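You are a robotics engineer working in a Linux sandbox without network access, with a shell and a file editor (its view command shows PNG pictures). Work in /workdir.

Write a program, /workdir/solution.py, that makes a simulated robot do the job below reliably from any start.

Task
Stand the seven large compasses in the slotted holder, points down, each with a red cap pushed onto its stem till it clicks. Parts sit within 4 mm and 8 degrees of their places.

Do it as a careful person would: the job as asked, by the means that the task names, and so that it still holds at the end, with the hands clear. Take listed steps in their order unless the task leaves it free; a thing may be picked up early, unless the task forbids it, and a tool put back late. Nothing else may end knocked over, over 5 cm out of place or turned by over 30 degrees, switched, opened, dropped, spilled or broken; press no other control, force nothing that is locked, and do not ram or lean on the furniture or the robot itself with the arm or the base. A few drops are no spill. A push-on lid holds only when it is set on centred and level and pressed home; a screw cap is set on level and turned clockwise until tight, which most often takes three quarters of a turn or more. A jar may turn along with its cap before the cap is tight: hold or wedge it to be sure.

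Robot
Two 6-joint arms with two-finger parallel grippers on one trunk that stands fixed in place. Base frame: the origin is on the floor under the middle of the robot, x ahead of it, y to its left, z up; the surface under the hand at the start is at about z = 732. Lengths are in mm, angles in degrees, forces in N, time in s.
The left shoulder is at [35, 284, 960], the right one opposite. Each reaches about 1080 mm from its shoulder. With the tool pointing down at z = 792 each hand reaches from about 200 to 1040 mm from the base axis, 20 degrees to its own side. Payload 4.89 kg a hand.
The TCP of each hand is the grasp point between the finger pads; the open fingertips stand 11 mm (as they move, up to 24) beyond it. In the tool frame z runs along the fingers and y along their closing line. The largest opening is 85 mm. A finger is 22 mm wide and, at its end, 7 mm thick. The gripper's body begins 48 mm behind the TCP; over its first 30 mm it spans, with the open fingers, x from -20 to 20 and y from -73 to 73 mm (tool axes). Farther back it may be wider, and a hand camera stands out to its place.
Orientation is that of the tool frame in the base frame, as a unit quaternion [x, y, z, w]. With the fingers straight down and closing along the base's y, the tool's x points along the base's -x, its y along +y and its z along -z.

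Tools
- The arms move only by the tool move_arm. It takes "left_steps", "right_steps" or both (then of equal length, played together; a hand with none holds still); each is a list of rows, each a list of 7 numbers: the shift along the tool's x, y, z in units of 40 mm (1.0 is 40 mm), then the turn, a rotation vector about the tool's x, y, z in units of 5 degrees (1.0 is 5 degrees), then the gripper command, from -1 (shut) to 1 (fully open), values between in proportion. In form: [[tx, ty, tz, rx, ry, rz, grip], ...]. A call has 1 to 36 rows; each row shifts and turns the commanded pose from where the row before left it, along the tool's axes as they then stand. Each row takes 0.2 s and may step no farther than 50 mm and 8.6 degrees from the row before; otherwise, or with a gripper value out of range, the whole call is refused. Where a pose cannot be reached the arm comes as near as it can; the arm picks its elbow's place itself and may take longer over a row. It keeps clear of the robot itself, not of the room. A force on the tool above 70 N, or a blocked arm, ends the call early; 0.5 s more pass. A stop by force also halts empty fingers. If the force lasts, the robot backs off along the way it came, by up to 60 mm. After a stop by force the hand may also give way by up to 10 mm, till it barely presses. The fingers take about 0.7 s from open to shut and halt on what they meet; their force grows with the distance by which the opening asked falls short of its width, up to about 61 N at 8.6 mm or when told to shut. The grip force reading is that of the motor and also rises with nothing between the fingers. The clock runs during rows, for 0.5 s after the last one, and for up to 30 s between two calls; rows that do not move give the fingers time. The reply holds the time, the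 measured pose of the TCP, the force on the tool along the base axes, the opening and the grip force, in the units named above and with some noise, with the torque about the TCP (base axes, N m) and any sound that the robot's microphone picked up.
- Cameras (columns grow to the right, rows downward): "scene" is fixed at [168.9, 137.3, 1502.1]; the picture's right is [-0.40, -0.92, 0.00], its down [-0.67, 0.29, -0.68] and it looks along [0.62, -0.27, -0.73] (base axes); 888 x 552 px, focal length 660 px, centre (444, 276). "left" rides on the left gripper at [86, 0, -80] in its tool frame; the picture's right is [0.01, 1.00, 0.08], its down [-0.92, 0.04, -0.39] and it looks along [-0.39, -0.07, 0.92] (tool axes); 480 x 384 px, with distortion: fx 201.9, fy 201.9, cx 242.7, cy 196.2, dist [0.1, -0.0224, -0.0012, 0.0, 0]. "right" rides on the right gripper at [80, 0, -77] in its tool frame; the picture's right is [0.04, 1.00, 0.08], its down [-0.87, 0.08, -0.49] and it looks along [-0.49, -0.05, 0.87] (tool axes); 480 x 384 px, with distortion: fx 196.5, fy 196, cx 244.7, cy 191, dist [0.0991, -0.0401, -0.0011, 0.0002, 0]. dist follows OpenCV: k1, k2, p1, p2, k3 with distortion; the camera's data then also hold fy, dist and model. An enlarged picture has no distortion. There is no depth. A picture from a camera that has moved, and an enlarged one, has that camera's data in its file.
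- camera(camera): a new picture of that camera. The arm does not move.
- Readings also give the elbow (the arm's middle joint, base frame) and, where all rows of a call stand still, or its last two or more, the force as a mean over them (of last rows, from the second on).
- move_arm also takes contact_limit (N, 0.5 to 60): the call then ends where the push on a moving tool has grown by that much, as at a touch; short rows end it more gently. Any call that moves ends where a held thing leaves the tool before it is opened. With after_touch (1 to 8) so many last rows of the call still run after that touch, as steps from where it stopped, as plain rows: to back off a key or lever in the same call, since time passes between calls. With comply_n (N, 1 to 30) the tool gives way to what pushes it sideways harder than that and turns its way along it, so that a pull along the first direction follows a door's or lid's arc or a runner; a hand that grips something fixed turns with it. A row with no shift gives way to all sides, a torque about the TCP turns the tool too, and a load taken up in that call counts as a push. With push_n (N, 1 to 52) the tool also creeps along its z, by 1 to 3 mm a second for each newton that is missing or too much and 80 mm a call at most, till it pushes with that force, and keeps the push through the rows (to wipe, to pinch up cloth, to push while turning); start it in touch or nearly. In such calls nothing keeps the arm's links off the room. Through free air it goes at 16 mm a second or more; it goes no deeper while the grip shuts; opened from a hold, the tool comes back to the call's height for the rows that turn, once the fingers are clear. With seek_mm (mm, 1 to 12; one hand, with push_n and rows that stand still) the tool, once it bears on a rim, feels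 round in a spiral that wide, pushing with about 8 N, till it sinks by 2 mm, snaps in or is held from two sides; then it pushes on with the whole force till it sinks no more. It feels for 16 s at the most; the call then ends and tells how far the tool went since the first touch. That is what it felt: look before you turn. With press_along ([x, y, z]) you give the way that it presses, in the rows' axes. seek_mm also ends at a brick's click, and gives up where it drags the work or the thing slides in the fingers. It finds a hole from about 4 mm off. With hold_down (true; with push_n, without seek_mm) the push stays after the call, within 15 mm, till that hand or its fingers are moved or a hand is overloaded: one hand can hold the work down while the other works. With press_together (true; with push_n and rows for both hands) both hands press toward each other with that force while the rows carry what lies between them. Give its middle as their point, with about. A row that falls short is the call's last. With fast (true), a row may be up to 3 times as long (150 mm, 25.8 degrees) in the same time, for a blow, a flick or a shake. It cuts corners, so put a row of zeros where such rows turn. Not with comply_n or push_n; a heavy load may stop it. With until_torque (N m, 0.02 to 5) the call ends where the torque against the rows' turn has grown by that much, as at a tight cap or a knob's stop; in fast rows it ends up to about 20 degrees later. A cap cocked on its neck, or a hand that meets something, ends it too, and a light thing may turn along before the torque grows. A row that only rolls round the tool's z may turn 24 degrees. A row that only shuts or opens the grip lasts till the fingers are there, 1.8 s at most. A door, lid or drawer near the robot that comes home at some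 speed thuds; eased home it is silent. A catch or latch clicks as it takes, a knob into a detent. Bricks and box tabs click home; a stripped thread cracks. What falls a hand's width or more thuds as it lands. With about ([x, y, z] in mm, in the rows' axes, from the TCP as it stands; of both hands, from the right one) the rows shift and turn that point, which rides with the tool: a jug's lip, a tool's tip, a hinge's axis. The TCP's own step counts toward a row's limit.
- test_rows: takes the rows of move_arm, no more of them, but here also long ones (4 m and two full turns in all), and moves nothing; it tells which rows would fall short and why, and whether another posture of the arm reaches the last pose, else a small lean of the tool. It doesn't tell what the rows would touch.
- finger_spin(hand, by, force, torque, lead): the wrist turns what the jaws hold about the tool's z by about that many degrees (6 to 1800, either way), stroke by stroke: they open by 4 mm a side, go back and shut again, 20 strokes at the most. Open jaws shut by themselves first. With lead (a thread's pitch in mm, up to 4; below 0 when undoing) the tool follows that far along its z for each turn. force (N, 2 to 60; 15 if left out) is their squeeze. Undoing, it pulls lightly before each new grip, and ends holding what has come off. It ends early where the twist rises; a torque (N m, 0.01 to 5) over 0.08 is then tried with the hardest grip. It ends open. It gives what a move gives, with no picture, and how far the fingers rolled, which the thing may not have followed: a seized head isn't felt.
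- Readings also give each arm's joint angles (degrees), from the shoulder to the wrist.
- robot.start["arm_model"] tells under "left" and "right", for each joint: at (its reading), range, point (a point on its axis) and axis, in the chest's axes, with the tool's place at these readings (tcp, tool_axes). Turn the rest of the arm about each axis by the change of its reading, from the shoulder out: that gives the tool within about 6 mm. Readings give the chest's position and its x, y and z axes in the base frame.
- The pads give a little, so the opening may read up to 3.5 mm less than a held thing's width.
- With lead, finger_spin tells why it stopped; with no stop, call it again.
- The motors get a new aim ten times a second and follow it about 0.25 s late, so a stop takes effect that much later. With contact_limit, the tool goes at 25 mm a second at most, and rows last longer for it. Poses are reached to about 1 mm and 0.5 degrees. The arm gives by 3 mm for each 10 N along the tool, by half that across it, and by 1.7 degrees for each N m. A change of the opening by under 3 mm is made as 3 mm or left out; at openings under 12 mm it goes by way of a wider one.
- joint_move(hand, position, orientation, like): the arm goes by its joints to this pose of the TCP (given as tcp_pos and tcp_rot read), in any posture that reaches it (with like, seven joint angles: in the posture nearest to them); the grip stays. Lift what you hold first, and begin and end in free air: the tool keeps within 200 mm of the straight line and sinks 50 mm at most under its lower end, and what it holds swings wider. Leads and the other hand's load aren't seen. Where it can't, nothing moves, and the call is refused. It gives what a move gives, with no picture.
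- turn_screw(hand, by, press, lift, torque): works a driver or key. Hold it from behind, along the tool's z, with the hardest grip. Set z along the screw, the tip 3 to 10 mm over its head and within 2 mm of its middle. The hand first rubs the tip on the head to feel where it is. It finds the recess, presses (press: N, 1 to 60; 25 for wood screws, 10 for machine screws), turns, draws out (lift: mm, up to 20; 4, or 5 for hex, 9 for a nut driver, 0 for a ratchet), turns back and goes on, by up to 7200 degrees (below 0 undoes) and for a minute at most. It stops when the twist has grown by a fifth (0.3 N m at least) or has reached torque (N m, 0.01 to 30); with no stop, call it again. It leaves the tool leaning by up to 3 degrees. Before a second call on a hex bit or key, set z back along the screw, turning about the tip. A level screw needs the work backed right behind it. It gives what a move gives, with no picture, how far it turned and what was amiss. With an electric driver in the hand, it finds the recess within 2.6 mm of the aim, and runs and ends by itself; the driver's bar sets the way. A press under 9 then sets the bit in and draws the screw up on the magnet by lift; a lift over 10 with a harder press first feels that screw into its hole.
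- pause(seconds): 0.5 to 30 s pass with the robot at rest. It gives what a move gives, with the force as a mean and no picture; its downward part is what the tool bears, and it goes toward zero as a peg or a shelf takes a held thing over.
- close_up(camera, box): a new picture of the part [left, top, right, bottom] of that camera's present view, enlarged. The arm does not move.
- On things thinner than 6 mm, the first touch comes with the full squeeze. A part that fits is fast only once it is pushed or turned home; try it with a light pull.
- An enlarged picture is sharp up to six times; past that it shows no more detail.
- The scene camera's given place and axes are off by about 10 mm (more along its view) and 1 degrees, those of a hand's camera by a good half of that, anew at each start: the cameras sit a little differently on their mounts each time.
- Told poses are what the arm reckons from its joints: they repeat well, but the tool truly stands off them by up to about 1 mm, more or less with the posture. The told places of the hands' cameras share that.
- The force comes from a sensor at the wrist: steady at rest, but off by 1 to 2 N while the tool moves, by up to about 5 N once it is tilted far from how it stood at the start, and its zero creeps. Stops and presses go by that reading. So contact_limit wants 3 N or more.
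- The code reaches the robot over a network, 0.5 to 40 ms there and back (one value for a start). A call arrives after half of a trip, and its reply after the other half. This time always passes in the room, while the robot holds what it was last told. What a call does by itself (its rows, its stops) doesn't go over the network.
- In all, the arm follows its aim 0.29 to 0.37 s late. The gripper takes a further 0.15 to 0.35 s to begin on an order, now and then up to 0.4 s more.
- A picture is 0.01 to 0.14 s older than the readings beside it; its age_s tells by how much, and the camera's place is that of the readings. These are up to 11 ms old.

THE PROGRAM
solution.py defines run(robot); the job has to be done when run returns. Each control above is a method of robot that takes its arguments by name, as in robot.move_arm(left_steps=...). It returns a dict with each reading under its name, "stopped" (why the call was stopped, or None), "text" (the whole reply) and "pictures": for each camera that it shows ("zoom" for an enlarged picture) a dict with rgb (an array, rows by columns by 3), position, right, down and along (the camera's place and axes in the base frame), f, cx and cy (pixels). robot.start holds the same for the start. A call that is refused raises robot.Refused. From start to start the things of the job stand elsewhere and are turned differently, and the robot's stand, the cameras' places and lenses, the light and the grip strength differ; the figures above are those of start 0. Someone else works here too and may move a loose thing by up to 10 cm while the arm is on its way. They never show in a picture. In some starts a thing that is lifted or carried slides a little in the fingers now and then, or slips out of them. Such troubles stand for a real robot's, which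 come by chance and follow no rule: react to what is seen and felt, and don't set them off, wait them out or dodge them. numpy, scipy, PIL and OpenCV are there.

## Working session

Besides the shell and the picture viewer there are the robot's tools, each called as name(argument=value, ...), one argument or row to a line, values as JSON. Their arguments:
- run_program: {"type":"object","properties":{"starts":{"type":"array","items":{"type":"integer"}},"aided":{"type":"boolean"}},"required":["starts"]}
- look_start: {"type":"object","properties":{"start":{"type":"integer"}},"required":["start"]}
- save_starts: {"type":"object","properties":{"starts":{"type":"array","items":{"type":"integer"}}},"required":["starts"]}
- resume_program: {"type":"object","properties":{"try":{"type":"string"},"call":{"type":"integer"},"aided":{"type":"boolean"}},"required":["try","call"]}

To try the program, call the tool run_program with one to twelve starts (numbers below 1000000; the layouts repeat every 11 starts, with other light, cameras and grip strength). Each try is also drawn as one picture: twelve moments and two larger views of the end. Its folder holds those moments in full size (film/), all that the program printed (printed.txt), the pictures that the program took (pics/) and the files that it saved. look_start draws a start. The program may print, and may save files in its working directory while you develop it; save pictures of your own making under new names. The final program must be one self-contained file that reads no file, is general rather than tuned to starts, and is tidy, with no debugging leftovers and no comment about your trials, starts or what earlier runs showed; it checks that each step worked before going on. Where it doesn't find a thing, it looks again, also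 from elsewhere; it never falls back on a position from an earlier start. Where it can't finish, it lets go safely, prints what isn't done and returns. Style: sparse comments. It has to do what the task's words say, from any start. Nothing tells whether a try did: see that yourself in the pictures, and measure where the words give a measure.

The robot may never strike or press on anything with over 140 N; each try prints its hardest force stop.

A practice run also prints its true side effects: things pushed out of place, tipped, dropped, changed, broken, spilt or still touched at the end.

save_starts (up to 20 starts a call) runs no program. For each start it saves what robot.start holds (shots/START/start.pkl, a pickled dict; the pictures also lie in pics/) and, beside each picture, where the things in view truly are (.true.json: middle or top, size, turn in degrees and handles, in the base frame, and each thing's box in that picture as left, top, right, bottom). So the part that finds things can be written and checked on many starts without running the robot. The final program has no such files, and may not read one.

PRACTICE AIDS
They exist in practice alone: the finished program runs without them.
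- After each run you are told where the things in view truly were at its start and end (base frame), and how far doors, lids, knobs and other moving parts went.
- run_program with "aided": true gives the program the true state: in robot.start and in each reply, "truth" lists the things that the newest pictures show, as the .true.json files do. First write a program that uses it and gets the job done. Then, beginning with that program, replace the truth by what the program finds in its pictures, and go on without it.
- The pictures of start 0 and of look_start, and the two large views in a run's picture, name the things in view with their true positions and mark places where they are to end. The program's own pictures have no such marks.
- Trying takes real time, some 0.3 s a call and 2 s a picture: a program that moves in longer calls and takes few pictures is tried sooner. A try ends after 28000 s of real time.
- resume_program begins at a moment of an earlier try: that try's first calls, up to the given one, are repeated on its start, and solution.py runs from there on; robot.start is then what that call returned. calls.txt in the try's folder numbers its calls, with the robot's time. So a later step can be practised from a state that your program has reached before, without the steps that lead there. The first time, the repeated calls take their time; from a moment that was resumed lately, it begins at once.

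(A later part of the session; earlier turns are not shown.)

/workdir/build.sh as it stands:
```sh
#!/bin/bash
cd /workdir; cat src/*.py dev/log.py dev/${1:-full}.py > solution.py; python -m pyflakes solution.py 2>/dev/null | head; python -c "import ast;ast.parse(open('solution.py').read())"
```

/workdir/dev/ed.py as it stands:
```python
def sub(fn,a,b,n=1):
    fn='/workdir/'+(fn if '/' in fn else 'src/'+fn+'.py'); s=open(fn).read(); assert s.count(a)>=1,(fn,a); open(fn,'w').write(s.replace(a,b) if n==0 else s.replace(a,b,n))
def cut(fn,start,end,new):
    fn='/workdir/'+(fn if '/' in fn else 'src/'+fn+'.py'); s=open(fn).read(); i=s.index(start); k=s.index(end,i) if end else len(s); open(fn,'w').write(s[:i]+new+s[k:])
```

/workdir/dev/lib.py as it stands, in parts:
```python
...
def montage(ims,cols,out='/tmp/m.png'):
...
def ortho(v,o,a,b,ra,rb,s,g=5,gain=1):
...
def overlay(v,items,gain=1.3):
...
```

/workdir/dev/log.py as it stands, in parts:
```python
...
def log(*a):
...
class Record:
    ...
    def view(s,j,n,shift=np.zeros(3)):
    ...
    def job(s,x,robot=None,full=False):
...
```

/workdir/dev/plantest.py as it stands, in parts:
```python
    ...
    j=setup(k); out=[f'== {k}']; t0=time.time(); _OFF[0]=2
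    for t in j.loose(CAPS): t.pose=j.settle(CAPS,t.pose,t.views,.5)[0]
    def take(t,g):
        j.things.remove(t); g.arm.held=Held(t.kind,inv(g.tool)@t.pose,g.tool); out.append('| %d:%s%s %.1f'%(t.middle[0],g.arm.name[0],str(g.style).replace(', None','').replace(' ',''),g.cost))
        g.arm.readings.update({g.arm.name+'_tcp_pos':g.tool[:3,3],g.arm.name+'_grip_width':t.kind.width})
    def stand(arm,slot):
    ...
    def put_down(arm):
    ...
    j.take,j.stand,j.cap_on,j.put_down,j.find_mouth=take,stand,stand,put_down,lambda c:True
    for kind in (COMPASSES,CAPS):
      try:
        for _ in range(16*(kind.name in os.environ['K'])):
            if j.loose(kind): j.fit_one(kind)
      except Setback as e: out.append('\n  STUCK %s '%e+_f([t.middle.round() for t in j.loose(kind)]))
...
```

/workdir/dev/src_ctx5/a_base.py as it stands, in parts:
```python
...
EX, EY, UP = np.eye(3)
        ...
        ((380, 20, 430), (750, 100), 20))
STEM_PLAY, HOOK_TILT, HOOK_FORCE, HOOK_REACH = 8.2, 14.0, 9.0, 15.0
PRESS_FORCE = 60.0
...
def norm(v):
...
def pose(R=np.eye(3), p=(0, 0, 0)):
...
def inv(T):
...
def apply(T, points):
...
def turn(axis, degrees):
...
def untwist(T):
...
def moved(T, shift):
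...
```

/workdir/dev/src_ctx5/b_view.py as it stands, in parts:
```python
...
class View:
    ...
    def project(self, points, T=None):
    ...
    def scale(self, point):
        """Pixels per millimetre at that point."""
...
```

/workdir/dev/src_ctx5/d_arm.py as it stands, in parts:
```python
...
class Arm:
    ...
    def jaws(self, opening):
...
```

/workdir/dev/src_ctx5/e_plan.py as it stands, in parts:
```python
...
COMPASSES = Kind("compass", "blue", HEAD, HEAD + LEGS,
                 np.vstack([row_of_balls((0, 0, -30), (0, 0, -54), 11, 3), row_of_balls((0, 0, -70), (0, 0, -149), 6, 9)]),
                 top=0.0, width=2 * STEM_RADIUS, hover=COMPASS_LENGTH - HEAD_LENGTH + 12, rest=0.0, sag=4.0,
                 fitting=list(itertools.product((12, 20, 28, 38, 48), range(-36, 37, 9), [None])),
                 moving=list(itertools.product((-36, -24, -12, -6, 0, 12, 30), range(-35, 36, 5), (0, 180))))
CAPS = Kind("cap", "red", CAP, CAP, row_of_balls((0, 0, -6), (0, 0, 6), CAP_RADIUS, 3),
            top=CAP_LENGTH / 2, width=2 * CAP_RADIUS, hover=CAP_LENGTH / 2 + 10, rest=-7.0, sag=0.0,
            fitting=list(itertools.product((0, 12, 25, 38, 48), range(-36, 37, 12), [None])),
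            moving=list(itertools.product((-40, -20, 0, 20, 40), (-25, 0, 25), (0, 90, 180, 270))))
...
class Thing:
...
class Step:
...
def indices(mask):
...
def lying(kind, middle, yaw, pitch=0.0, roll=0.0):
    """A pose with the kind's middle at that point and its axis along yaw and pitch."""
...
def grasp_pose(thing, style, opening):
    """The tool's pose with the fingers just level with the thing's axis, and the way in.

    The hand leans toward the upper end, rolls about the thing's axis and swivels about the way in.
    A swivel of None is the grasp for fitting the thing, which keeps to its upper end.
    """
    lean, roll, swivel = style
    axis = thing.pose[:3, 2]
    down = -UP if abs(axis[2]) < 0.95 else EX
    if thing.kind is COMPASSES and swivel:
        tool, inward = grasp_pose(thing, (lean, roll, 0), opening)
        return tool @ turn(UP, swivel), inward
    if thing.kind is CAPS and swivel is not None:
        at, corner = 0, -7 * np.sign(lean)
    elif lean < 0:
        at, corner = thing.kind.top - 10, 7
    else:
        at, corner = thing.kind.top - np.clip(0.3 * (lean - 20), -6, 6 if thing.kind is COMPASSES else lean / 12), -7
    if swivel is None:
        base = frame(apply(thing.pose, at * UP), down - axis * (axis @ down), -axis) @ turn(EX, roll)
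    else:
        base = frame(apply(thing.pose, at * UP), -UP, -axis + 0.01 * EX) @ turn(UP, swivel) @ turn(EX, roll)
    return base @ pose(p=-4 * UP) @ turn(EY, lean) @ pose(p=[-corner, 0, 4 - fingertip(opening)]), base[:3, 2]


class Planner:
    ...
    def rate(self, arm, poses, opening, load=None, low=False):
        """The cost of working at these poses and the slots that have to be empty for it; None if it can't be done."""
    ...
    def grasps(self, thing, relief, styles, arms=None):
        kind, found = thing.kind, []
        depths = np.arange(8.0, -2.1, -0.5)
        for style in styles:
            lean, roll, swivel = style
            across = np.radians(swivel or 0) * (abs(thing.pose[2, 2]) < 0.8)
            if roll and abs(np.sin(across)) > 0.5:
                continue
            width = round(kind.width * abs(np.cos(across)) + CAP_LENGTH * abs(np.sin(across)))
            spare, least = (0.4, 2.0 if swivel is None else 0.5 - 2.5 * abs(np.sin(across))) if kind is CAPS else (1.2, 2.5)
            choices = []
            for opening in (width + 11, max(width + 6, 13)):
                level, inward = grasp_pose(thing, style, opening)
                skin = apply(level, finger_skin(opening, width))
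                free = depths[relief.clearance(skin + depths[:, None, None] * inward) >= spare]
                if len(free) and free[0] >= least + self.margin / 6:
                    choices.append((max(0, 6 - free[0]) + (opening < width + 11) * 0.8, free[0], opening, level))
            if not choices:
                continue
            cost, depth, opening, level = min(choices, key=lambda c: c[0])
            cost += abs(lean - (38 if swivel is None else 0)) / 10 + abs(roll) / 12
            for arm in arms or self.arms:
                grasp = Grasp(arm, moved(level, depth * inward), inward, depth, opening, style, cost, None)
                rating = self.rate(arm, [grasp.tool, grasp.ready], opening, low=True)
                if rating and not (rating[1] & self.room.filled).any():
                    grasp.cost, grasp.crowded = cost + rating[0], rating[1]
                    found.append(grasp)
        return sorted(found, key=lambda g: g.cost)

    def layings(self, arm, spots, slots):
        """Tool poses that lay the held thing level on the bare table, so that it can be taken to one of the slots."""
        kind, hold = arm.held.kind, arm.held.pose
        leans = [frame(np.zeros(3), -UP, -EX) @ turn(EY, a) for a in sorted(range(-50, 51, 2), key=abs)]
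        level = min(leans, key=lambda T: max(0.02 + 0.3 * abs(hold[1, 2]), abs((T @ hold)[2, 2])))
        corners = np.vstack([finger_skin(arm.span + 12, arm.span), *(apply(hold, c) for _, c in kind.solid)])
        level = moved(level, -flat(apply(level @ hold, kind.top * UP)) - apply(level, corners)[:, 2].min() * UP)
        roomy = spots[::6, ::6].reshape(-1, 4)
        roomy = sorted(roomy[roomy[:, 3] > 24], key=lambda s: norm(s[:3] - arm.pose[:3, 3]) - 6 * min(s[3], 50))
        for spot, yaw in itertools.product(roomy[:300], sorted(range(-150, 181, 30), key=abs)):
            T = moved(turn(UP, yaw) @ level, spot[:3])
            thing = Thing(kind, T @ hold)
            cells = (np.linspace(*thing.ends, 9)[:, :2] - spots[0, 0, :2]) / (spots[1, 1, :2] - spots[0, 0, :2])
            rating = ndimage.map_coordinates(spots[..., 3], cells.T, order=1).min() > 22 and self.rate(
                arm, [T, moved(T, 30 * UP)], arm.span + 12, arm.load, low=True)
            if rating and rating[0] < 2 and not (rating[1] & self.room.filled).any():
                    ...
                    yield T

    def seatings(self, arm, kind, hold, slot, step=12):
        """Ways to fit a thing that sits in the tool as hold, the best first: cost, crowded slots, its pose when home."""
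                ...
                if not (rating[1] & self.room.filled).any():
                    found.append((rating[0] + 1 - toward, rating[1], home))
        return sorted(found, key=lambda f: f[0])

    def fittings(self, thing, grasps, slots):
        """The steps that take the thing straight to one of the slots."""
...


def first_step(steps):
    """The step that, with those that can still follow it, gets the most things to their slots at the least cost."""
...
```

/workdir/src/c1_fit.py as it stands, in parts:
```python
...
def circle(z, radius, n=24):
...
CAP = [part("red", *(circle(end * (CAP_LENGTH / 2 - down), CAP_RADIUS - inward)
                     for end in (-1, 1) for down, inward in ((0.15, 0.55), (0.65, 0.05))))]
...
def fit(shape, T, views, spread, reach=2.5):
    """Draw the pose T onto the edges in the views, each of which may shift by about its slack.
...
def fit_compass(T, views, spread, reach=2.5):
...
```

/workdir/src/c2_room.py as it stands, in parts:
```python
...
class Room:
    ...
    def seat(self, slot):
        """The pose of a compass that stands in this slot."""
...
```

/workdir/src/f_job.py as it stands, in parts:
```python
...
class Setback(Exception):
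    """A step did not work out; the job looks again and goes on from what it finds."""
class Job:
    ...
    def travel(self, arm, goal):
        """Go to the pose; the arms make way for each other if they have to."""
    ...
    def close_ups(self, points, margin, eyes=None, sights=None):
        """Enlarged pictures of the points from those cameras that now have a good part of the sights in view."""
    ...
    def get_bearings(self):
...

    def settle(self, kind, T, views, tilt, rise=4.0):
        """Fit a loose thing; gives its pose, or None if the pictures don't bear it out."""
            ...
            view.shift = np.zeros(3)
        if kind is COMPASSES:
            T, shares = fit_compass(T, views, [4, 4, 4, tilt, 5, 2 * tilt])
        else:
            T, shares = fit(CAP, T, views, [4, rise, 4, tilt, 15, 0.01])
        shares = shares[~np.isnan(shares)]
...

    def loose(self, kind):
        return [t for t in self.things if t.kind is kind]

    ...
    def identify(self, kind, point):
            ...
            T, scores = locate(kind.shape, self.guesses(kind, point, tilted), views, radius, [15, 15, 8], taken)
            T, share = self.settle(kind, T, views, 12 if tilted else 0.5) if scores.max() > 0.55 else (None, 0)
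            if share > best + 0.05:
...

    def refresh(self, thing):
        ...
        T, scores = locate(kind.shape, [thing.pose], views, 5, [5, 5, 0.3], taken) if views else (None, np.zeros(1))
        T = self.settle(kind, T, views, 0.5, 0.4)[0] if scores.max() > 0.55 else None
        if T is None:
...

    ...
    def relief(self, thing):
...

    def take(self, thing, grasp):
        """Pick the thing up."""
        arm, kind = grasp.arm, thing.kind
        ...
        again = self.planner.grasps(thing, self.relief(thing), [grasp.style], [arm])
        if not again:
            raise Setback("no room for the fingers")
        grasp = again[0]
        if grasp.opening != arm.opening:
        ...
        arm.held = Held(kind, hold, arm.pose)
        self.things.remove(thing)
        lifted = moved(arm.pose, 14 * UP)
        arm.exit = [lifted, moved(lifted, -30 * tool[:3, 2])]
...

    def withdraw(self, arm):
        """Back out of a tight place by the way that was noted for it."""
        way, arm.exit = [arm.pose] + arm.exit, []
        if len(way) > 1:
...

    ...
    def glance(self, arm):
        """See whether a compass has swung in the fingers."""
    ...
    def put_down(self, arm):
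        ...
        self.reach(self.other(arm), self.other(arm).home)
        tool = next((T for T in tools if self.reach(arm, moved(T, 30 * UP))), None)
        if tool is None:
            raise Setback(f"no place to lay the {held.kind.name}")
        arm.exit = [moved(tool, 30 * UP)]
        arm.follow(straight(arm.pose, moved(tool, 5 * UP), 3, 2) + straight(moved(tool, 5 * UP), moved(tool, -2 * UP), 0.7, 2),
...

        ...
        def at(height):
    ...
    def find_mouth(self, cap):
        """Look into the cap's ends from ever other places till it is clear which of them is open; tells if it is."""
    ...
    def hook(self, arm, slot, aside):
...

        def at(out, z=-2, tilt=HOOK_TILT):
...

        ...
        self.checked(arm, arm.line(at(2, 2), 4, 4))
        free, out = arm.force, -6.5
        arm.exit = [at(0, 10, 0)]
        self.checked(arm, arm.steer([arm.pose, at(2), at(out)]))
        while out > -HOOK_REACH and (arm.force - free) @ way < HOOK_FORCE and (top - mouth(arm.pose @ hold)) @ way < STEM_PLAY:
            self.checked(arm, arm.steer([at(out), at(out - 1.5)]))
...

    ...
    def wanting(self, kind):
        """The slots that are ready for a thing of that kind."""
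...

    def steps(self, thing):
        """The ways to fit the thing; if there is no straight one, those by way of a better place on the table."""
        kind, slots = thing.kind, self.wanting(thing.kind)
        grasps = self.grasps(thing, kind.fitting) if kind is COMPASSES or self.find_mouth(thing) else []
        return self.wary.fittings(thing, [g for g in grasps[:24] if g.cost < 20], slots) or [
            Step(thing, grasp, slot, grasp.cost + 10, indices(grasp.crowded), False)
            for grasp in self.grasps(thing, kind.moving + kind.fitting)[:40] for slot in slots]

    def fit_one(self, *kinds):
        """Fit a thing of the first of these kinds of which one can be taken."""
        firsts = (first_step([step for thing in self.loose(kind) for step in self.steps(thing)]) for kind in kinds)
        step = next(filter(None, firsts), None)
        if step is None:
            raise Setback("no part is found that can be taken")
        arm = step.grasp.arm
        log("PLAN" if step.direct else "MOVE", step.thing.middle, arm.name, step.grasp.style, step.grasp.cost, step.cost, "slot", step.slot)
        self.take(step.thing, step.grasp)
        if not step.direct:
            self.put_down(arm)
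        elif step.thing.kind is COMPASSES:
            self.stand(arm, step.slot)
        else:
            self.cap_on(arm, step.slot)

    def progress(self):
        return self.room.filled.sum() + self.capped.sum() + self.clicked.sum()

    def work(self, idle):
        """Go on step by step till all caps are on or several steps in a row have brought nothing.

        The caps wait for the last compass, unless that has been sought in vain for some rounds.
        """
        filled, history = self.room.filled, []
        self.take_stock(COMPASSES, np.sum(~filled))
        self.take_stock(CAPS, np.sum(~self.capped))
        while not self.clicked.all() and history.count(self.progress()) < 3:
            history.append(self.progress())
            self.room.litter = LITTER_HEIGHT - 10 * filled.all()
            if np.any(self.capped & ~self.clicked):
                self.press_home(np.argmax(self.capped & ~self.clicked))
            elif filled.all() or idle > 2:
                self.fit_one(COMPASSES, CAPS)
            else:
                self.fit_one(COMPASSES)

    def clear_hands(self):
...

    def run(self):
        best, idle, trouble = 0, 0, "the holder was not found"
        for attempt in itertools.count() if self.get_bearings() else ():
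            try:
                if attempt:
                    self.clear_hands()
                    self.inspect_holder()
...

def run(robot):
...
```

View /workdir/runs/030_start18/pics/000_scene.png

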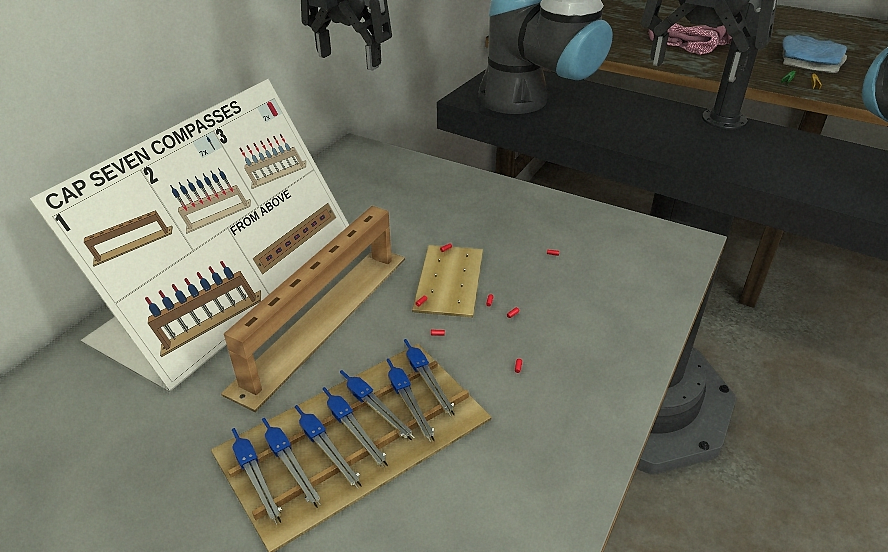

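```bash
cd /workdir && cat > /tmp/e.py <<'E'
exec(open('dev/ed.py').read())
sub('a_base','STEM_PLAY, HOOK_TILT, HOOK_FORCE, HOOK_REACH = 8.2, 14.0, 9.0, 15.0','STEM_PLAY = np.array([12.0, 8.2, 0.0])  # how far a stem sways along its slot and across it\nHOOK_TILT, HOOK_FORCE, HOOK_REACH = 14.0, 9.0, 15.0')
sub('f_job','''        free, out = arm.force, -6.5
''','''        free, out, play = arm.force, -6.5, abs(way @ self.room.holder[:3, :3]) @ STEM_PLAY
''')
sub('f_job','@ way < STEM_PLAY:','@ way < play:')
sub('f_job','moved(T, 30 * UP))), None)','moved(T, 42 * UP))), None)')
sub('f_job','arm.exit = [moved(tool, 30 * UP)]','arm.exit = [arm.pose]')
sub('e_plan','[T, moved(T, 30 * UP)]','[T, moved(T, 42 * UP)]')
sub('e_plan','''    down = -UP if abs(axis[2]) < 0.95 else EX
''','''    down = -UP if abs(axis[2]) < 0.95 else EX if thing.kind is CAPS else -thing.pose[:3, 1]
''')
sub('e_plan','''                    found.append((rating[0] + 1 - toward, rating[1], home))
''','''                    tilted = pose(turn(self.room.holder[:3, 0], HOOK_TILT)[:3, :3] @ home[:3, :3], home[:3, 3] + 15 * UP)
                    cramped = kind is CAPS and not self.rate(arm, [tilted @ inv(hold)], 20)
                    found.append((rating[0] + 1 - toward + 5 * cramped, rating[1], home))
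''')
sub('e_plan','''    def fittings(self''','''    def handy(self, slot):
        """Whether the slot can be filled with a compass that is taken from the bare table."""
        compass = Thing(COMPASSES, lying(COMPASSES, np.zeros(3), 0))
        holds = [turn(EY, -COMPASSES.sag) @ inv(grasp_pose(compass, (lean, 0, None), 16)[0]) @ compass.pose for lean in (20, 38, 48)]
        return any(self.seatings(arm, COMPASSES, hold, slot) for arm in self.arms for hold in holds)

    def fittings(self''')
sub('f_job','def take(self, thing, grasp):','def take(self, thing, grasp, lift=14.0):')
sub('f_job','lifted = moved(arm.pose, 14 * UP)','lifted = moved(arm.pose, lift * UP)')
cut('f_job','    def steps(self, thing):','    def progress(self):','''    def steps(self, thing):
        """The ways to fit the thing; if there is no straight one, those by way of a better place on the table."""
        kind, slots = thing.kind, self.wanting(thing.kind)
        grasps = self.grasps(thing, kind.fitting) if kind is COMPASSES or self.find_mouth(thing) else []
        handy = [slot for slot in slots if kind is CAPS or self.wary.handy(slot)]
        return self.wary.fittings(thing, [g for g in grasps[:24] if g.cost < 20], slots) or [
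            Step(thing, grasp, slot, grasp.cost + 10, indices(grasp.crowded), False)
            for grasp in self.grasps(thing, kind.moving + kind.fitting)[:40] for slot in handy]

    def pass_on(self, slots):
        """Move a standing compass, which can be taken from any side, on to one of the slots; tells if there was a way."""
        filled = self.room.filled
        for source in filter(self.wary.handy, np.flatnonzero(filled & ~self.capped)):
            compass, filled[source] = Thing(COMPASSES, self.room.seat(source)), False
            grasps = [g for g in self.grasps(compass, COMPASSES.fitting)
                      if self.wary.seatings(g.arm, COMPASSES, inv(g.tool) @ compass.pose, source)]
            step, filled[source] = first_step(self.wary.fittings(compass, grasps, slots)), True
            if step:
                log("PASS", source, step.slot, step.grasp.arm.name, step.grasp.style, step.cost)
                step.grasp.arm.jaws(step.grasp.opening)
                self.travel(step.grasp.arm, step.grasp.ready)
                filled[source] = False
                self.take(compass, step.grasp, COMPASSES.hover)
                self.stand(step.grasp.arm, step.slot)
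                return True
        return False

    def fit_one(self, kind):
        """Bring a thing of that kind to its place, or nearer to it; tells if one could be taken."""
        steps = [step for thing in self.loose(kind) for step in self.steps(thing)]
        unserved = set(self.wanting(kind)) - {step.slot for step in steps}
        if kind is COMPASSES and self.pass_on([slot for slot in unserved if not self.wary.handy(slot)]):
            return True
        step = first_step(steps)
        if step is None:
            return False
        arm = step.grasp.arm
        log("PLAN" if step.direct else "MOVE", step.thing.middle, arm.name, step.grasp.style, step.grasp.cost, step.cost, "slot", step.slot)
        self.take(step.thing, step.grasp)
        if step.direct:
            (self.stand if kind is COMPASSES else self.cap_on)(arm, step.slot)
            self.tried.pop()
        else:
            self.put_down(arm)
        return True

''')
sub('f_job','''            elif filled.all() or idle > 2:
                self.fit_one(COMPASSES, CAPS)
            else:
                self.fit_one(COMPASSES)
''','''            elif not (self.fit_one(COMPASSES) or (filled.all() or idle > 2) and self.fit_one(CAPS)):
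                raise Setback("no part is found that can be taken")
''')
sub('f_job','history.count(self.progress()) < 3','history.count(self.progress()) < 4')
sub('f_job','        self.things.remove(thing)\n','        self.things = [t for t in self.things if t is not thing]\n')
sub('f_job','for source in filter(self.wary.handy, np.flatnonzero(filled & ~self.capped)):','for source in filter(self.wary.handy, np.flatnonzero(filled & ~self.capped) if slots else ()):')
sub('dev/plantest.py','def take(t,g):\n        j.things.remove(t);','def take(t,g,lift=0):\n        j.things=[x for x in j.things if x is not t]; j.tried.append((t.middle,g.tool)); out.append("PASS"*(lift>0));')
sub('dev/plantest.py','    for kind in (COMPASSES,CAPS):','    j.travel=Arm.jaws=lambda *a:0\n    for kind in (COMPASSES,CAPS):')
sub('dev/plantest.py','if j.loose(kind): j.fit_one(kind)','if j.loose(kind) and not j.fit_one(kind): raise Setback("none")')
E
python /tmp/e.py; (K=compass,cap python dev/plantest.py 7 1 3 5 9 > /tmp/p1.txt 2>&1 &  K=compass,cap python dev/plantest.py 2 0 4 6 8 10 > /tmp/p2.txt 2>&1; wait); cat /tmp/p1.txt /tmp/p2.txt | sed 's/  */ /g'
```

```text
== 7 | 834:r(38,-9) 2.4 s6 4.2 | 789:r(28,9) 2.4 s0 1.0 | 916:r(0,0,0) 0.0 LAY 770,0,-29 (1s) | 735:l(12,0) 4.7 s1 0.9 | 876:r(0,0,0) 0.0 LAY 710,-120,-29 (1s) | 675:r(38,0) 3.1 s2 2.2 | 958:r(0,-5,0) 1.4 LAY 829,30,150 (1s) | 864:r(38,0) 3.1 s3 2.3 | 1033:r(-6,-25,0) 4.6 LAY 770,0,-29 (1s) | 735:r(28,0) 4.4 s4 4.1 | 998:r(-6,-15,0) 2.7 LAY 770,0,-29 (1s) | 735:r(28,0) 4.4 s5 4.3 
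 | 444:l(38,0) 2.6 s1 0.0 | 617:r(38,0) 2.6 s0 0.0 | 712:l(25,0) 3.4 s2 0.0 | 676:r(48,0) 4.0 s3 0.0 | 537:r(38,12) 4.1 s4 0.0 | 717:r(38,0) 2.8 s5 2.5 | 612:r(38,0) 3.4 s6 2.6 
 t 29
== 1 | 762:l(28,0) 1.0 s0 0.0 | 776:l(20,0) 1.8 s1 0.0 | 763:l(20,0) 1.8 s2 0.0 | 762:l(12,0) 4.0 s3 1.5 | 731:l(20,-9) 4.2 s4 0.0 | 763:l(12,0) 4.5 s5 1.5 | 760:l(12,0) 4.5 s6 1.5 
 | 689:r(38,0) 2.0 s0 0.0 | 669:r(38,0) 2.7 s1 0.0 | 664:r(38,0) 2.7 s2 0.0 | 751:l(38,0) 2.8 s3 0.0 | 790:r(38,0) 3.2 s4 0.0 | 772:r(25,0) 4.5 s5 0.0 | 828:r(-20,0,90) 4.0 LAY 590,-29,89 (1s) | 589:r(38,0) 2.5 s6 0.0 
 t 10
== 3 | 783:r(20,9) 2.7 s1 3.5 | 829:r(20,18) 3.9 s2 2.2 | 881:r(20,18) 5.4 s3 2.4 | 925:r(12,9) 5.3 s0 4.9 | 968:r(0,-5,0) 0.4 LAY 859,-59,150 (1s) | 894:r(38,0) 3.1 s4 3.3 | 1057:r(20,-18) 3.9 LAY 920,-60,150 (1s) | 954:r(38,0) 3.1 s5 3.3 | 1011:r(0,-15,180) 1.6 LAY 859,-59,150 (1s) | 894:r(38,0) 3.1 s6 3.4 
 | 697:l(38,0) 2.3 s0 0.0 | 632:l(25,0) 3.3 s1 0.0 | 615:r(48,0) 3.4 s2 0.0 | 558:r(48,0) 3.5 s3 0.0 | 696:r(48,0) 4.1 s4 0.0 | 540:r(0,0,0) 3.5 LAY 440,-360,0 (1s) | 429:r(38,0) 2.5 s5 0.2 | 862:r(-20,0,90) 11.0 LAY 740,-89,89 (1s) | 739:r(48,0) 4.2 s6 0.0 
 t 24
== 5 | 940:r(12,0) 4.6 s0 4.8 | 801:r(-6,0,0) 0.6 LAY 710,-150,-59 (1s) | 689:r(38,0) 3.1 s1 0.9 | 846:r(-6,0,0) 0.6 LAY 710,-150,-59 (1s) | 689:r(38,0) 3.1 s2 1.1 | 980:r(0,-10,0) 1.0 LAY 860,-30,-89 (1s) | 859:r(38,0) 3.1 s3 1.3 | 1064:r(0,-30,0) 6.5 LAY 860,-30,-89 (1s) | 859:r(28,0) 3.5 s4 2.8 | 895:r(-12,0,0) 1.2 LAY 710,-150,-59 (1s) | 1022:r(0,-20,0) 2.3 LAY 860,-30,-89 (1s) | 689:r(38,0) 3.1 s6 1.8 | 859:r(28,0) 3.5 s5 3.1 
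 | 527:r(38,0) 1.3 s4 0.0 | 533:r(38,0) 2.0 s0 0.0 | 717:l(38,0) 2.6 s2 0.0 | 515:r(38,0) 2.0 s1 0.0 | 411:r(38,0) 2.4 s3 0.0 | 513:r(48,0) 4.2 s6 0.0 | 434:r(38,0) 3.1 s5 0.0 
 t 31
== 9 | 752:l(28,0) 1.5 s0 0.0 | 794:l(20,-9) 2.7 s2 0.0 | 835:l(12,-18) 6.4 s1 1.4 | 881:l(12,-27) 6.9 s4 1.5 | 957:r(0,0,0) 2.0 LAY 710,0,-89 (1s) | 709:l(38,0) 3.1 s3 0.0 | 993:r(0,-20,0) 2.6 LAY 710,0,-89 (1s) | 709:l(28,0) 3.5 s5 0.0 | 909:r(-6,0,0) 2.8 LAY 680,0,-29 (1s) | 645:r(38,0) 3.1 s6 1.9 
 | 474:r(38,0) 2.6 s0 0.0 | 502:r(38,0) 2.6 s1 0.0 | 411:r(38,0) 2.7 s2 0.0 | 611:l(38,0) 2.7 s3 0.0 | 532:r(38,0) 2.8 s4 0.0 | 571:r(38,0) 2.8 s5 0.0 | 827:r(38,0) 2.9 s6 0.0 
 t 20
== 2 | 774:l(20,0) 1.8 s0 0.0 | 815:l(20,-9) 3.5 s1 0.0 | 854:l(12,-18) 4.7 s2 1.3 | 1013:r(0,-25,0) 7.0 LAY 710,180,0 (1s) | 670:l(38,0) 3.1 s3 0.0 | 890:r(-6,-5,0) 1.4 LAY 770,150,0 (1s) | 730:l(28,0) 3.5 s4 0.0 | 925:r(-12,-15,0) 2.8 LAY 800,150,0 (1s) | 760:l(20,0) 4.0 s5 1.0 | 973:r(0,-15,0) 5.0 LAY 710,180,0 (1s) | 670:l(20,0) 4.0 s6 1.8 
 | 589:l(38,0) 2.7 s1 0.0 | 522:r(38,0) 2.7 s2 0.0 | 510:l(38,0) 2.8 s5 0.0 | 616:r(38,0) 2.9 s3 0.0 | 649:r(38,0) 3.0 s4 0.0 | 698:r(25,0) 4.3 s0 0.0 | 702:l(-20,0,90) 5.3 LAY 529,-89,90 (1s) | 530:l(25,0) 3.3 s6 0.0 
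 t 26
== 0 | 768:r(38,0) 0.5 s4 0.5 | 850:r(28,0) 1.0 s1 1.0 | 725:r(28,0) 1.0 s2 1.1 | 811:r(28,0) 1.0 s3 1.3 | 986:r(28,-9) 2.5 s0 3.0 | 943:r(28,0) 1.3 s5 2.0 | 894:r(28,0) 1.8 s6 2.5 
 | 776:r(38,0) 2.5 s0 0.0 | 575:r(38,0) 2.6 s1 0.0 | 450:r(38,0) 2.6 s2 0.0 | 660:r(38,0) 2.6 s3 0.0 | 432:r(38,0) 2.6 s5 0.3 | 753:r(38,12) 3.6 s4 0.0 | 514:r(48,0) 4.9 s6 0.0 
 t 9
== 4 | 768:r(20,9) 3.3 s3 1.9 | 813:r(12,9) 5.1 s0 3.3 | 853:r(12,9) 5.9 s1 3.7 | 985:r(20,-9) 4.4 s2 3.8 | 945:r(12,0) 4.5 s4 5.8 | 1023:r(0,-20,0) 4.6 LAY 830,29,-60 (1s) | 810:r(38,0) 4.5 s6 3.9 | 899:r(12,0) 4.4 s5 6.4 
 | 526:l(38,0) 2.4 s0 0.0 | 612:r(38,0) 2.4 s1 0.0 | 522:r(38,0) 2.7 s2 0.0 | 693:r(38,0) 3.2 s3 0.0 | 673:l(25,0) 3.3 s4 0.0 | 629:r(40,0,180) 8.1 LAY 679,-180,-179 (1s) | 690:l(48,0) 4.2 s5 5.4 | 531:r(-20,0,270) 9.8 LAY 439,-30,-90 (1s) | 440:r(38,0) 2.5 s6 0.5 
 t 16
== 6 | 916:r(20,9) 5.9 s1 0.2 | 977:r(12,-9) 5.2 s0 4.5 | 758:r(-6,0,0) 0.8 LAY 740,29,-59 (1s) | 719:r(38,0) 3.1 s2 0.0 | 794:r(-12,0,0) 1.2 LAY 800,29,-59 (1s) | 779:r(38,0) 3.1 s3 0.0 | 880:r(-12,0,0) 2.1 LAY 830,29,-59 (1s) | 809:r(28,0) 4.4 s4 1.0 | 1019:r(0,-20,0) 2.3 LAY 830,29,-59 (1s) | 809:r(28,0) 4.4 s5 1.2 | 834:r(-12,0,0) 2.3 LAY 830,29,-59 (1s) | 809:r(38,0) 5.1 s6 1.8 
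 | 566:r(38,0) 2.0 s0 0.0 | 599:l(38,0) 2.5 s1 0.0 | 425:r(38,0) 2.5 s2 0.0 | 665:r(38,0) 2.5 s3 0.0 | 598:r(38,0) 2.6 s4 0.0 | 609:r(38,0) 2.8 s5 0.0 | 694:r(-20,0,270) 4.0 LAY 739,29,-90 (1s) | 740:r(25,0) 3.3 s6 1.9 
 t 33
== 8 | 760:l(20,0) 2.3 s2 0.0 | 761:r(20,-9) 2.6 s0 0.0 | 808:l(12,0) 2.6 s3 1.5 | 773:l(12,0) 2.6 s4 1.5 | 779:l(12,0) 2.6 s5 1.5 | 770:r(20,-9) 2.6 s1 0.0 | 784:l(12,9) 3.4 s6 1.5 
 | 794:l(38,0) 2.0 s2 0.0 | 812:r(38,0) 2.0 s0 0.0 | 654:l(38,0) 2.5 s3 0.0 | 701:r(38,0) 2.6 s1 0.0 | 869:r(38,0) 2.9 s4 0.0 | 717:r(38,0) 3.4 s5 0.0 | 902:r(-20,0,0) 4.0 LAY 590,59,0 (1s) | 579:l(38,0) 2.5 s6 0.0 
 t 11
== 10 | 774:r(20,0) 1.8 s1 1.5 | 857:r(20,9) 3.2 s4 1.9 | 897:r(20,9) 3.6 s3 1.4 | 811:r(20,9) 4.0 s2 0.5 | 985:r(28,-18) 5.4 s0 4.3 | 942:r(28,0) 2.4 s5 1.2 | 708:l(12,-18) 4.7 s6 2.5 
 | 434:r(38,0) 2.7 s0 0.0 | 442:r(38,0) 2.7 s1 0.0 | 658:l(38,0) 2.8 s2 0.0 | 625:r(38,0) 3.7 s3 0.0 | 539:r(0,0,90) 1.0 LAY 530,60,89 (1s) | 529:l(38,0) 2.5 s4 0.0 | 465:l(0,0,180) 2.9 LAY 499,-179,179 (1s) | 510:l(38,0) 2.5 s5 0.0 | 708:l(-20,0,90) 4.1 LAY 530,-179,59 (1s) | 524:r(38,0) 2.5 s6 0.0 
 t 16
```

```bash
cd /workdir && grep -n "pass_on" src/f_job.py | head -3; awk '{n=substr($1,2)+0} (n>=700&&n<=707)||(n>=735&&n<=760)||(n>=792&&n<=800)||(n>=838&&n<=857)' runs/030_start15/log.txt | grep -vE "inspect|    cap" | cut -c1-150 | head -50
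```

```text
638:    def pass_on(self, slots):
660:        if kind is COMPASSES and self.pass_on([slot for slot in unserved if not self.wary.handy(slot)]):
c702 1088s PLAN [630 -259 746] right [38 0 None] 3.13 3.31 slot 5
c707 1105s   settle cap [630 -258 746] [0.41 0.91 -0.00] [0.78 0.38]
c707 1105s SETBACK no room for the fingers [run w work w fit_one take]
c749 1169s stock compass []
c752 1169s   settle cap [530 -95.67 742] [0.90 0.43 0.00] [0.95 0.96 0.96]
c755 1169s   settle cap [630 -259 745] [0.16 0.99 -0.00] [1.00 0.90 0.91]
c758 1169s   settle cap [694 -92.58 742] [1.00 0.04 -0.00] [0.88 1.00 1.00]
c758 1169s stock cap [[530 -96.00 742] [630 -259 745] [694 -93.00 742]]
c758 1169s PLAN [694 -92.58 742] right [38 0 None] 3.85 3.85 slot 4
c794 1231s PLAN [630 -259 745] right [48 0 None] 12.86 12.86 slot 5
c800 1246s   settle cap [630 -258 746] [0.39 0.92 0.00] [0.63 0.99 0.28]
c800 1246s SETBACK no room for the fingers [run w work w fit_one take]
c843 1310s stock compass []
c846 1310s   settle cap [530 -95.69 742] [0.90 0.43 0.00] [0.95 0.98 0.98]
c849 1310s   settle cap [630 -259 745] [0.16 0.99 -0.00] [1.00 0.93 0.87]
c849 1310s stock cap [[530 -96.00 742] [630 -259 745]]
c853 1314s   settle cap [530 -95.43 743] [0.91 0.41 -0.01] [0.96 0.88 0.98]
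c853 1314s MOVE [630 -259 745] left [38 0 None] 23.04 33.04 slot 5
c857 1324s   settle cap [630 -259 746] [0.40 0.92 -0.00] [0.16 0.78]
c857 1324s SETBACK the cap is no longer where it was [run w work w fit_one take w refresh]
```

```bash
cd /workdir && cat > /tmp/t3.py <<'E'
exec(open('/workdir/dev/lib.py').read())
_OFF[0]=2
rec=Record('030_start15'); ims=[]
def crop(v,T,r=30):
    im=overlay(v,[(CAP,T)],1.2); c=v.project(T[:3,3]); S=150/(r*v.scale(T[:3,3]))
    return cv2.warpAffine(im,np.float32([[S,0,150-S*c[0]],[0,S,150-S*c[1]]]),(300,300),flags=cv2.INTER_LINEAR)
for n in (703,796,853):
    x=rec.at(n,'refresh'); j,(t,)=rec.job(x,full=True); print(x['n'],t.middle,t.pose[:3,2],j.room.table)
    vs=list(t.views)[:2]+j.close_ups(t.ends,18,sights=t.ends+5*UP)
    row=[crop(v,t.pose) for v in vs][:5]; ims+=row+[row[0]*0]*(5-len(row))
montage(ims,5)
E
python /tmp/t3.py
```

```text
705 [ 629.86 -258.94  745.63] [ 0.16  0.99 -0.  ] 738.9124224024475Traceback (most recent call last):
  File "/tmp/t3.py", line 9, in <module>
    vs=list(t.views)[:2]+j.close_ups(t.ends,18,sights=t.ends+5*UP)
                         ~~~~~~~~~~~^^^^^^^^^^^^^^^^^^^^^^^^^^^^^^
  File "/workdir/src/f_job.py", line 86, in close_ups
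    views.append(eye.zoom(points, margin))
                 ~~~~~~~~^^^^^^^^^^^^^^^^
  File "/workdir/src/d_arm.py", line 38, in zoom
    return self._view(self.robot.close_up(camera=self.name, box=box)["pictures"]["zoom"])
                      ~~~~~~~~~~~~~~~~~~~^^^^^^^^^^^^^^^^^^^^^^^^^^^
  File "<string>", line 83, in close_up
LookupError: no picture of scene
```

View /tmp/m.png

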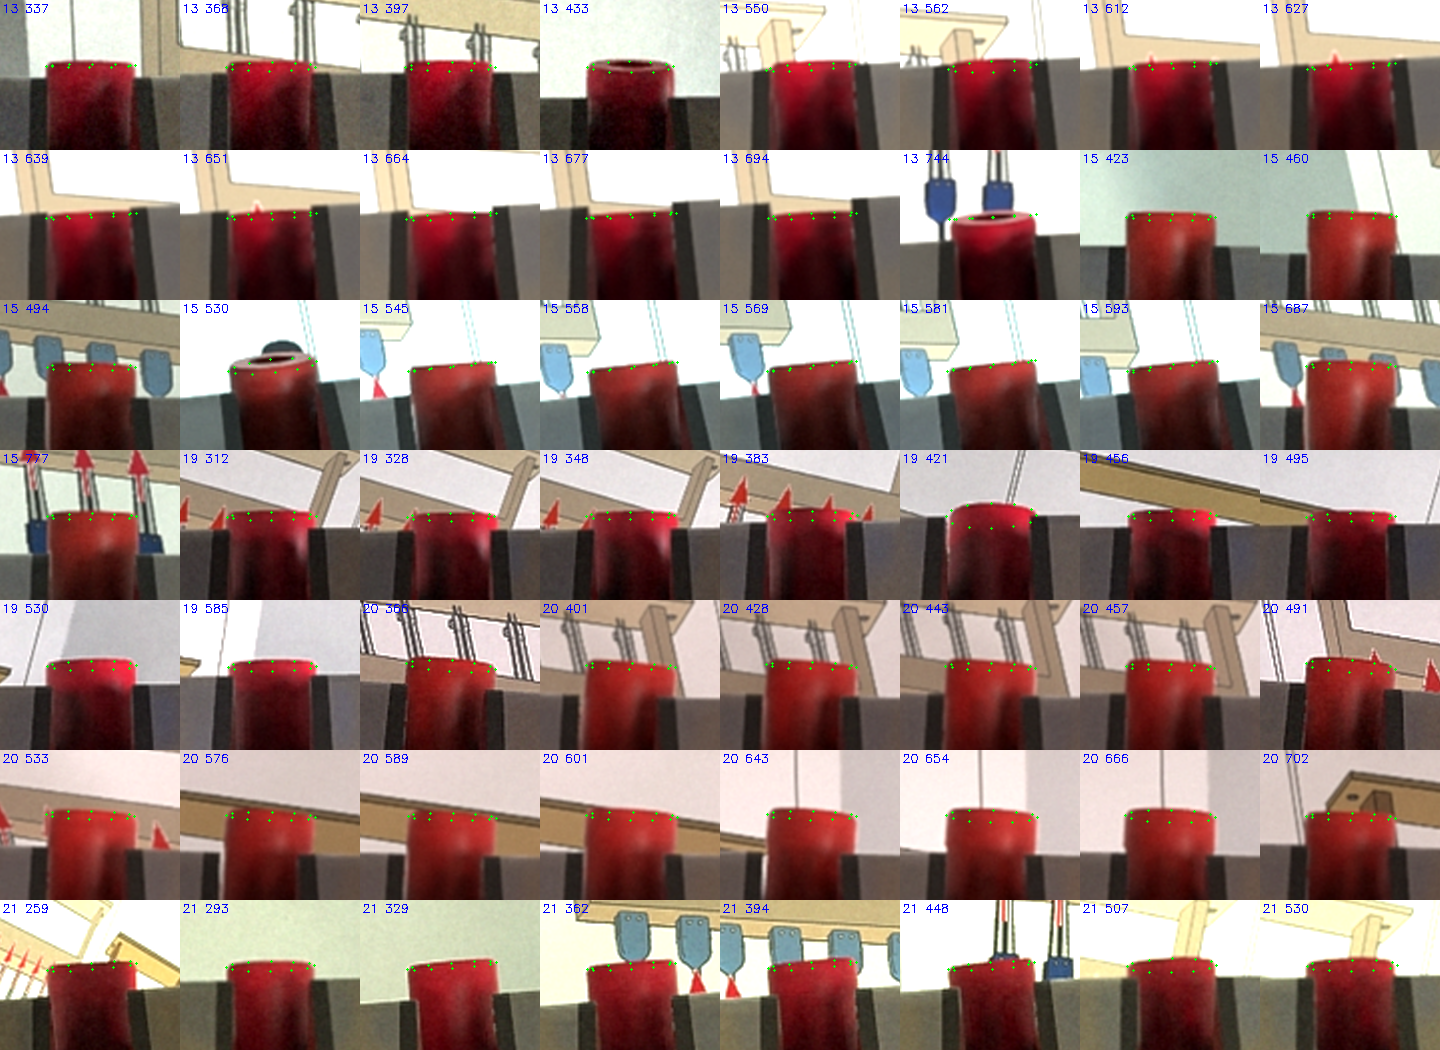

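```bash
cd /workdir && cat > /tmp/t3.py <<'E'
exec(open('/workdir/dev/lib.py').read())
_OFF[0]=2
rec=Record('030_start15'); ims=[]
def crop(v,T,r=30):
    im=overlay(v,[(CAP,T)],1.2); c=v.project(T[:3,3]); S=140/(r*v.scale(T[:3,3]))
    return cv2.warpAffine(im,np.float32([[S,0,140-S*c[0]],[0,S,140-S*c[1]]]),(280,280),flags=cv2.INTER_LINEAR)
for n,calls in ((795,(798,799,800)),(850,(851,852,853))):
    x=rec.at(n,'refresh'); j,(t,)=rec.job(x,full=True); print(x['n'],t.middle,t.pose[:3,2],j.room.table)
    old=list(t.views); new=[rec.view(j,c) for c in calls if c in rec.calls]
    row=[crop(v,t.pose) for v in old[1:]+new][:5]; ims+=row+[row[0]*0]*(5-len(row))
    for name,vs in (('old',old),('new',new),('all',old+new)):
        for tilt in (0.5,12):
            for v in vs: v.shift=np.zeros(3)
            T,s=fit(CAP,t.pose,vs,[4,4,4,tilt,15,0.01]); print(name,tilt,T[:3,3],T[:3,2],s)
montage(ims,5,'/tmp/m2.png')
E
python /tmp/t3.py
```

```text
797 [ 629.95 -259.08  745.26] [ 0.16  0.99 -0.  ] 738.9124224024475
old 0.5 [ 629.95 -259.1   745.26] [ 0.16  0.99 -0.  ] [1.   0.9  0.91]
old 12 [ 629.41 -259.03  746.29] [ 0.23  0.96 -0.15] [0.98 0.9  0.98]
new 0.5 [ 629.95 -257.85  747.25] [ 0.39  0.92 -0.  ] [0.62 0.98 0.43]
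new 12 [ 629.51 -257.85  747.12] [ 0.38  0.81 -0.45] [0.96 0.96 0.98]
all 0.5 [ 629.52 -258.41  746.59] [ 0.38  0.92 -0.  ] [0.44 0.35 0.45 0.57 0.98 0.43]
all 12 [ 629.34 -258.18  746.93] [ 0.37  0.81 -0.45] [0.96 0.95 0.95 0.96 0.96 0.98]
850 [529.64 -95.69 742.47] [0.9  0.43 0.  ] 738.9124224024475
old 0.5 [529.63 -95.69 742.47] [0.9  0.43 0.  ] [0.96 0.98 0.98]
old 12 [529.65 -95.68 742.47] [0.9  0.43 0.01] [0.95 0.96 0.98]
new 0.5 [529.74 -95.39 742.93] [ 0.91  0.41 -0.01] [0.96 0.89 0.96]
new 12 [529.57 -95.45 743.16] [ 0.91  0.41 -0.03] [0.94 0.91 0.95]
all 0.5 [529.66 -95.57 742.76] [ 0.91  0.41 -0.01] [0.97 1.   0.98 0.96 0.89 0.98]
all 12 [529.58 -95.59 742.87] [ 0.91  0.41 -0.02] [0.95 1.   0.96 0.95 0.91 0.95]
```

View /tmp/m2.png

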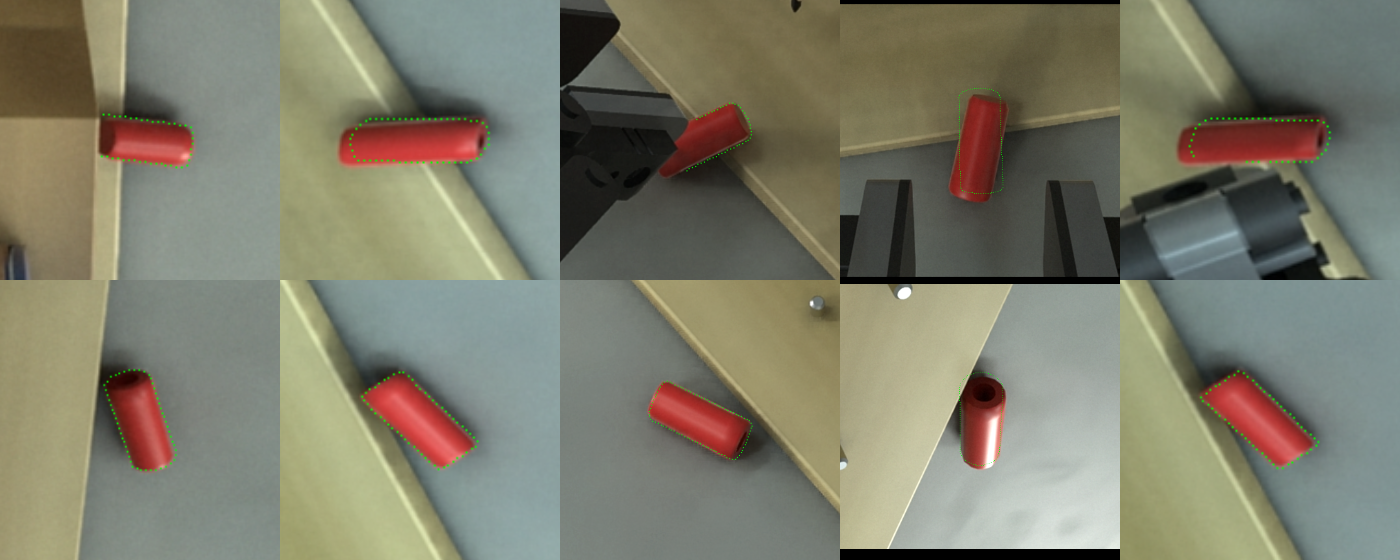

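```bash
cd /workdir && cat > /tmp/e.py <<'E'
exec(open('dev/ed.py').read())
cut('f_job','    def settle(self','    def loose(self','''    def settle(self, kind, T, views, rise=4.0):
        """Fit a loose thing, tilting it only if that fits clearly better; gives its pose (or None) and how well it fits."""
        fits = []
        for tilt in (0.5, 12):
            for view in views:
                view.shift = np.zeros(3)
            if kind is COMPASSES:
                found, shares = fit_compass(T, views, [4, 4, 4, tilt, 5, 2 * tilt])
            else:
                found, shares = fit(CAP, T, views, [4, max(rise, tilt / 3), 4, tilt, 15, 0.01])
            shares = shares[~np.isnan(shares)]
            log("  settle", kind.name, found[:3, 3], found[:3, 2], shares)
            fits.append((found, shares.mean() if len(shares) else 0, [view.shift for view in views]))
            if fits[0][1] > 0.9:
                break
        found, share, shifts = fits[-1] if fits[-1][1] > fits[0][1] + 0.08 else fits[0]
        for view, shift in zip(views, shifts):
            view.shift = shift
        return (found, share) if share > 0.55 else (None, 0)

''')
sub('f_job','self.settle(kind, T, views, 12 if tilted else 0.5)','self.settle(kind, T, views)')
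sub('f_job','self.settle(kind, T, views, 0.5, 0.4)','self.settle(kind, T, views, 0.4)')
sub('dev/plantest.py','t.views,.5)','t.views)')
sub('f_job','"""Pick the thing up."""','"""Pick the thing up; False if, seen from close by, it wants another grasp."""')
sub('f_job','''        if not again:
            raise Setback("no room for the fingers")
''','''        if not again or norm(untwist(inv(grasp.tool) @ again[0].tool)[3:]) > 20:
            return False
''')
sub('f_job','''        if kind is COMPASSES:
            self.glance(arm)
''','''        if kind is COMPASSES:
            self.glance(arm)
        return True
''')
sub('f_job','''                self.take(compass, step.grasp, COMPASSES.hover)
''','''                if not self.take(compass, step.grasp, COMPASSES.hover):
                    raise Setback("no room for the fingers")
''')
sub('f_job','''        self.take(step.thing, step.grasp)
        if step.direct:
            (self.stand if kind is COMPASSES else self.cap_on)(arm, step.slot)
            self.tried.pop()
        else:
            self.put_down(arm)
        return True
''','''        if self.take(step.thing, step.grasp):
            if step.direct:
                (self.stand if kind is COMPASSES else self.cap_on)(arm, step.slot)
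                self.tried.pop()
            else:
                self.put_down(arm)
        return True
''')
sub('f_job','to its place, or nearer to it; tells if one could be taken.','to its place, or nearer to it; tells if there was a way to try.')
sub('e_plan','np.arange(8.0, -2.1, -0.5)','np.arange(8.0, -2.6, -0.5)')
sub('e_plan','0.5 - 2.5 * abs(np.sin(across))','0.5 - 3.1 * abs(np.sin(across))')
cut('f_job','    def run(self):\n        best','            try:','''    def run(self):
        if not self.get_bearings():
            return print("Not done: the holder was not found; nothing was touched.")
        best, idle, trouble = 0, 0, "the last steps brought no progress"
        for attempt in itertools.count():
''')
E
python /tmp/e.py; cat > /tmp/t3.py <<'E'
exec(open('/workdir/dev/lib.py').read())
rec=Record('030_start15')
for n in (795,850):
    x=rec.at(n,'refresh'); j,(t,)=rec.job(x,full=True)
    vs=[rec.view(j,c) for c in range(x['n']+1,x['n']+4) if c in rec.calls]
    t.pose=j.settle(CAPS,t.pose,vs,.4)[0]; t.views=vs; j.tried=[]
    print([(g.arm.name[0],g.style,round(g.cost,1),g.depth) for g in j.grasps(t,CAPS.moving+CAPS.fitting)[:6]])
E
python /tmp/t3.py | sed 's/np.float64//g'; ./build.sh
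```

```text
  settle cap [630 -258 746] [0.39 0.92 0.00] [0.62 0.99 0.28]
  settle cap [630 -258 747] [0.38 0.81 -0.45] [0.96 0.96 0.98]
[('l', (40, 25, 0), (12.4), (1.0)), ('r', (40, 25, 0), (12.4), (1.0))]
  settle cap [530 -95.43 743] [0.91 0.41 -0.01] [0.96 0.89 1.00]
[('r', (0, 0, 90), (8.0), (-2.0)), ('l', (0, 0, 90), (8.0), (-2.0)), ('r', (0, 0, 270), (8.0), (-2.0)), ('l', (0, 0, 270), (8.0), (-2.0)), ('r', (-20, 0, 90), (10.0), (-2.0)), ('l', (-20, 0, 90), (10.0), (-2.0))]
```

```bash
cd /workdir && cat > /tmp/t3.py <<'E'
exec(open('/workdir/dev/lib.py').read())
rec=Record('030_start15')
x=rec.at(795,'refresh'); j,(t,)=rec.job(x,full=True)
vs=[rec.view(j,c) for c in range(x['n']+1,x['n']+4) if c in rec.calls]
t.pose=j.settle(CAPS,t.pose,vs,.4)[0]; t.views=vs; j.tried=[]
r=j.relief(t); print(r.height.min(),r.height.max(),apply(inv(j.room.holder),t.middle))
ims=[cv2.resize(np.dstack([np.uint8((r.height-r.height.min())*20)]*3),(363,363),interpolation=0)]
for e in t.ends: cv2.circle(ims[0],tuple(np.int32((e[:2]-r.corner)*3)),13,(255,0,0))
ims+=[ortho(v,np.r_[r.corner,j.room.table+6],EX,EY,(0,121),(0,121),3,g=500,gain=1.5) for v in vs]
montage(ims,4,'/tmp/m2.png')
E
python /tmp/t3.py
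```

```text
  settle cap [630 -258 746] [0.39 0.92 0.00] [0.62 0.99 0.28]
  settle cap [630 -258 747] [0.38 0.81 -0.45] [0.96 0.96 0.98]
738.3597123382409 749.3597123382409 [-103.83   34.78  -98.3 ]
```

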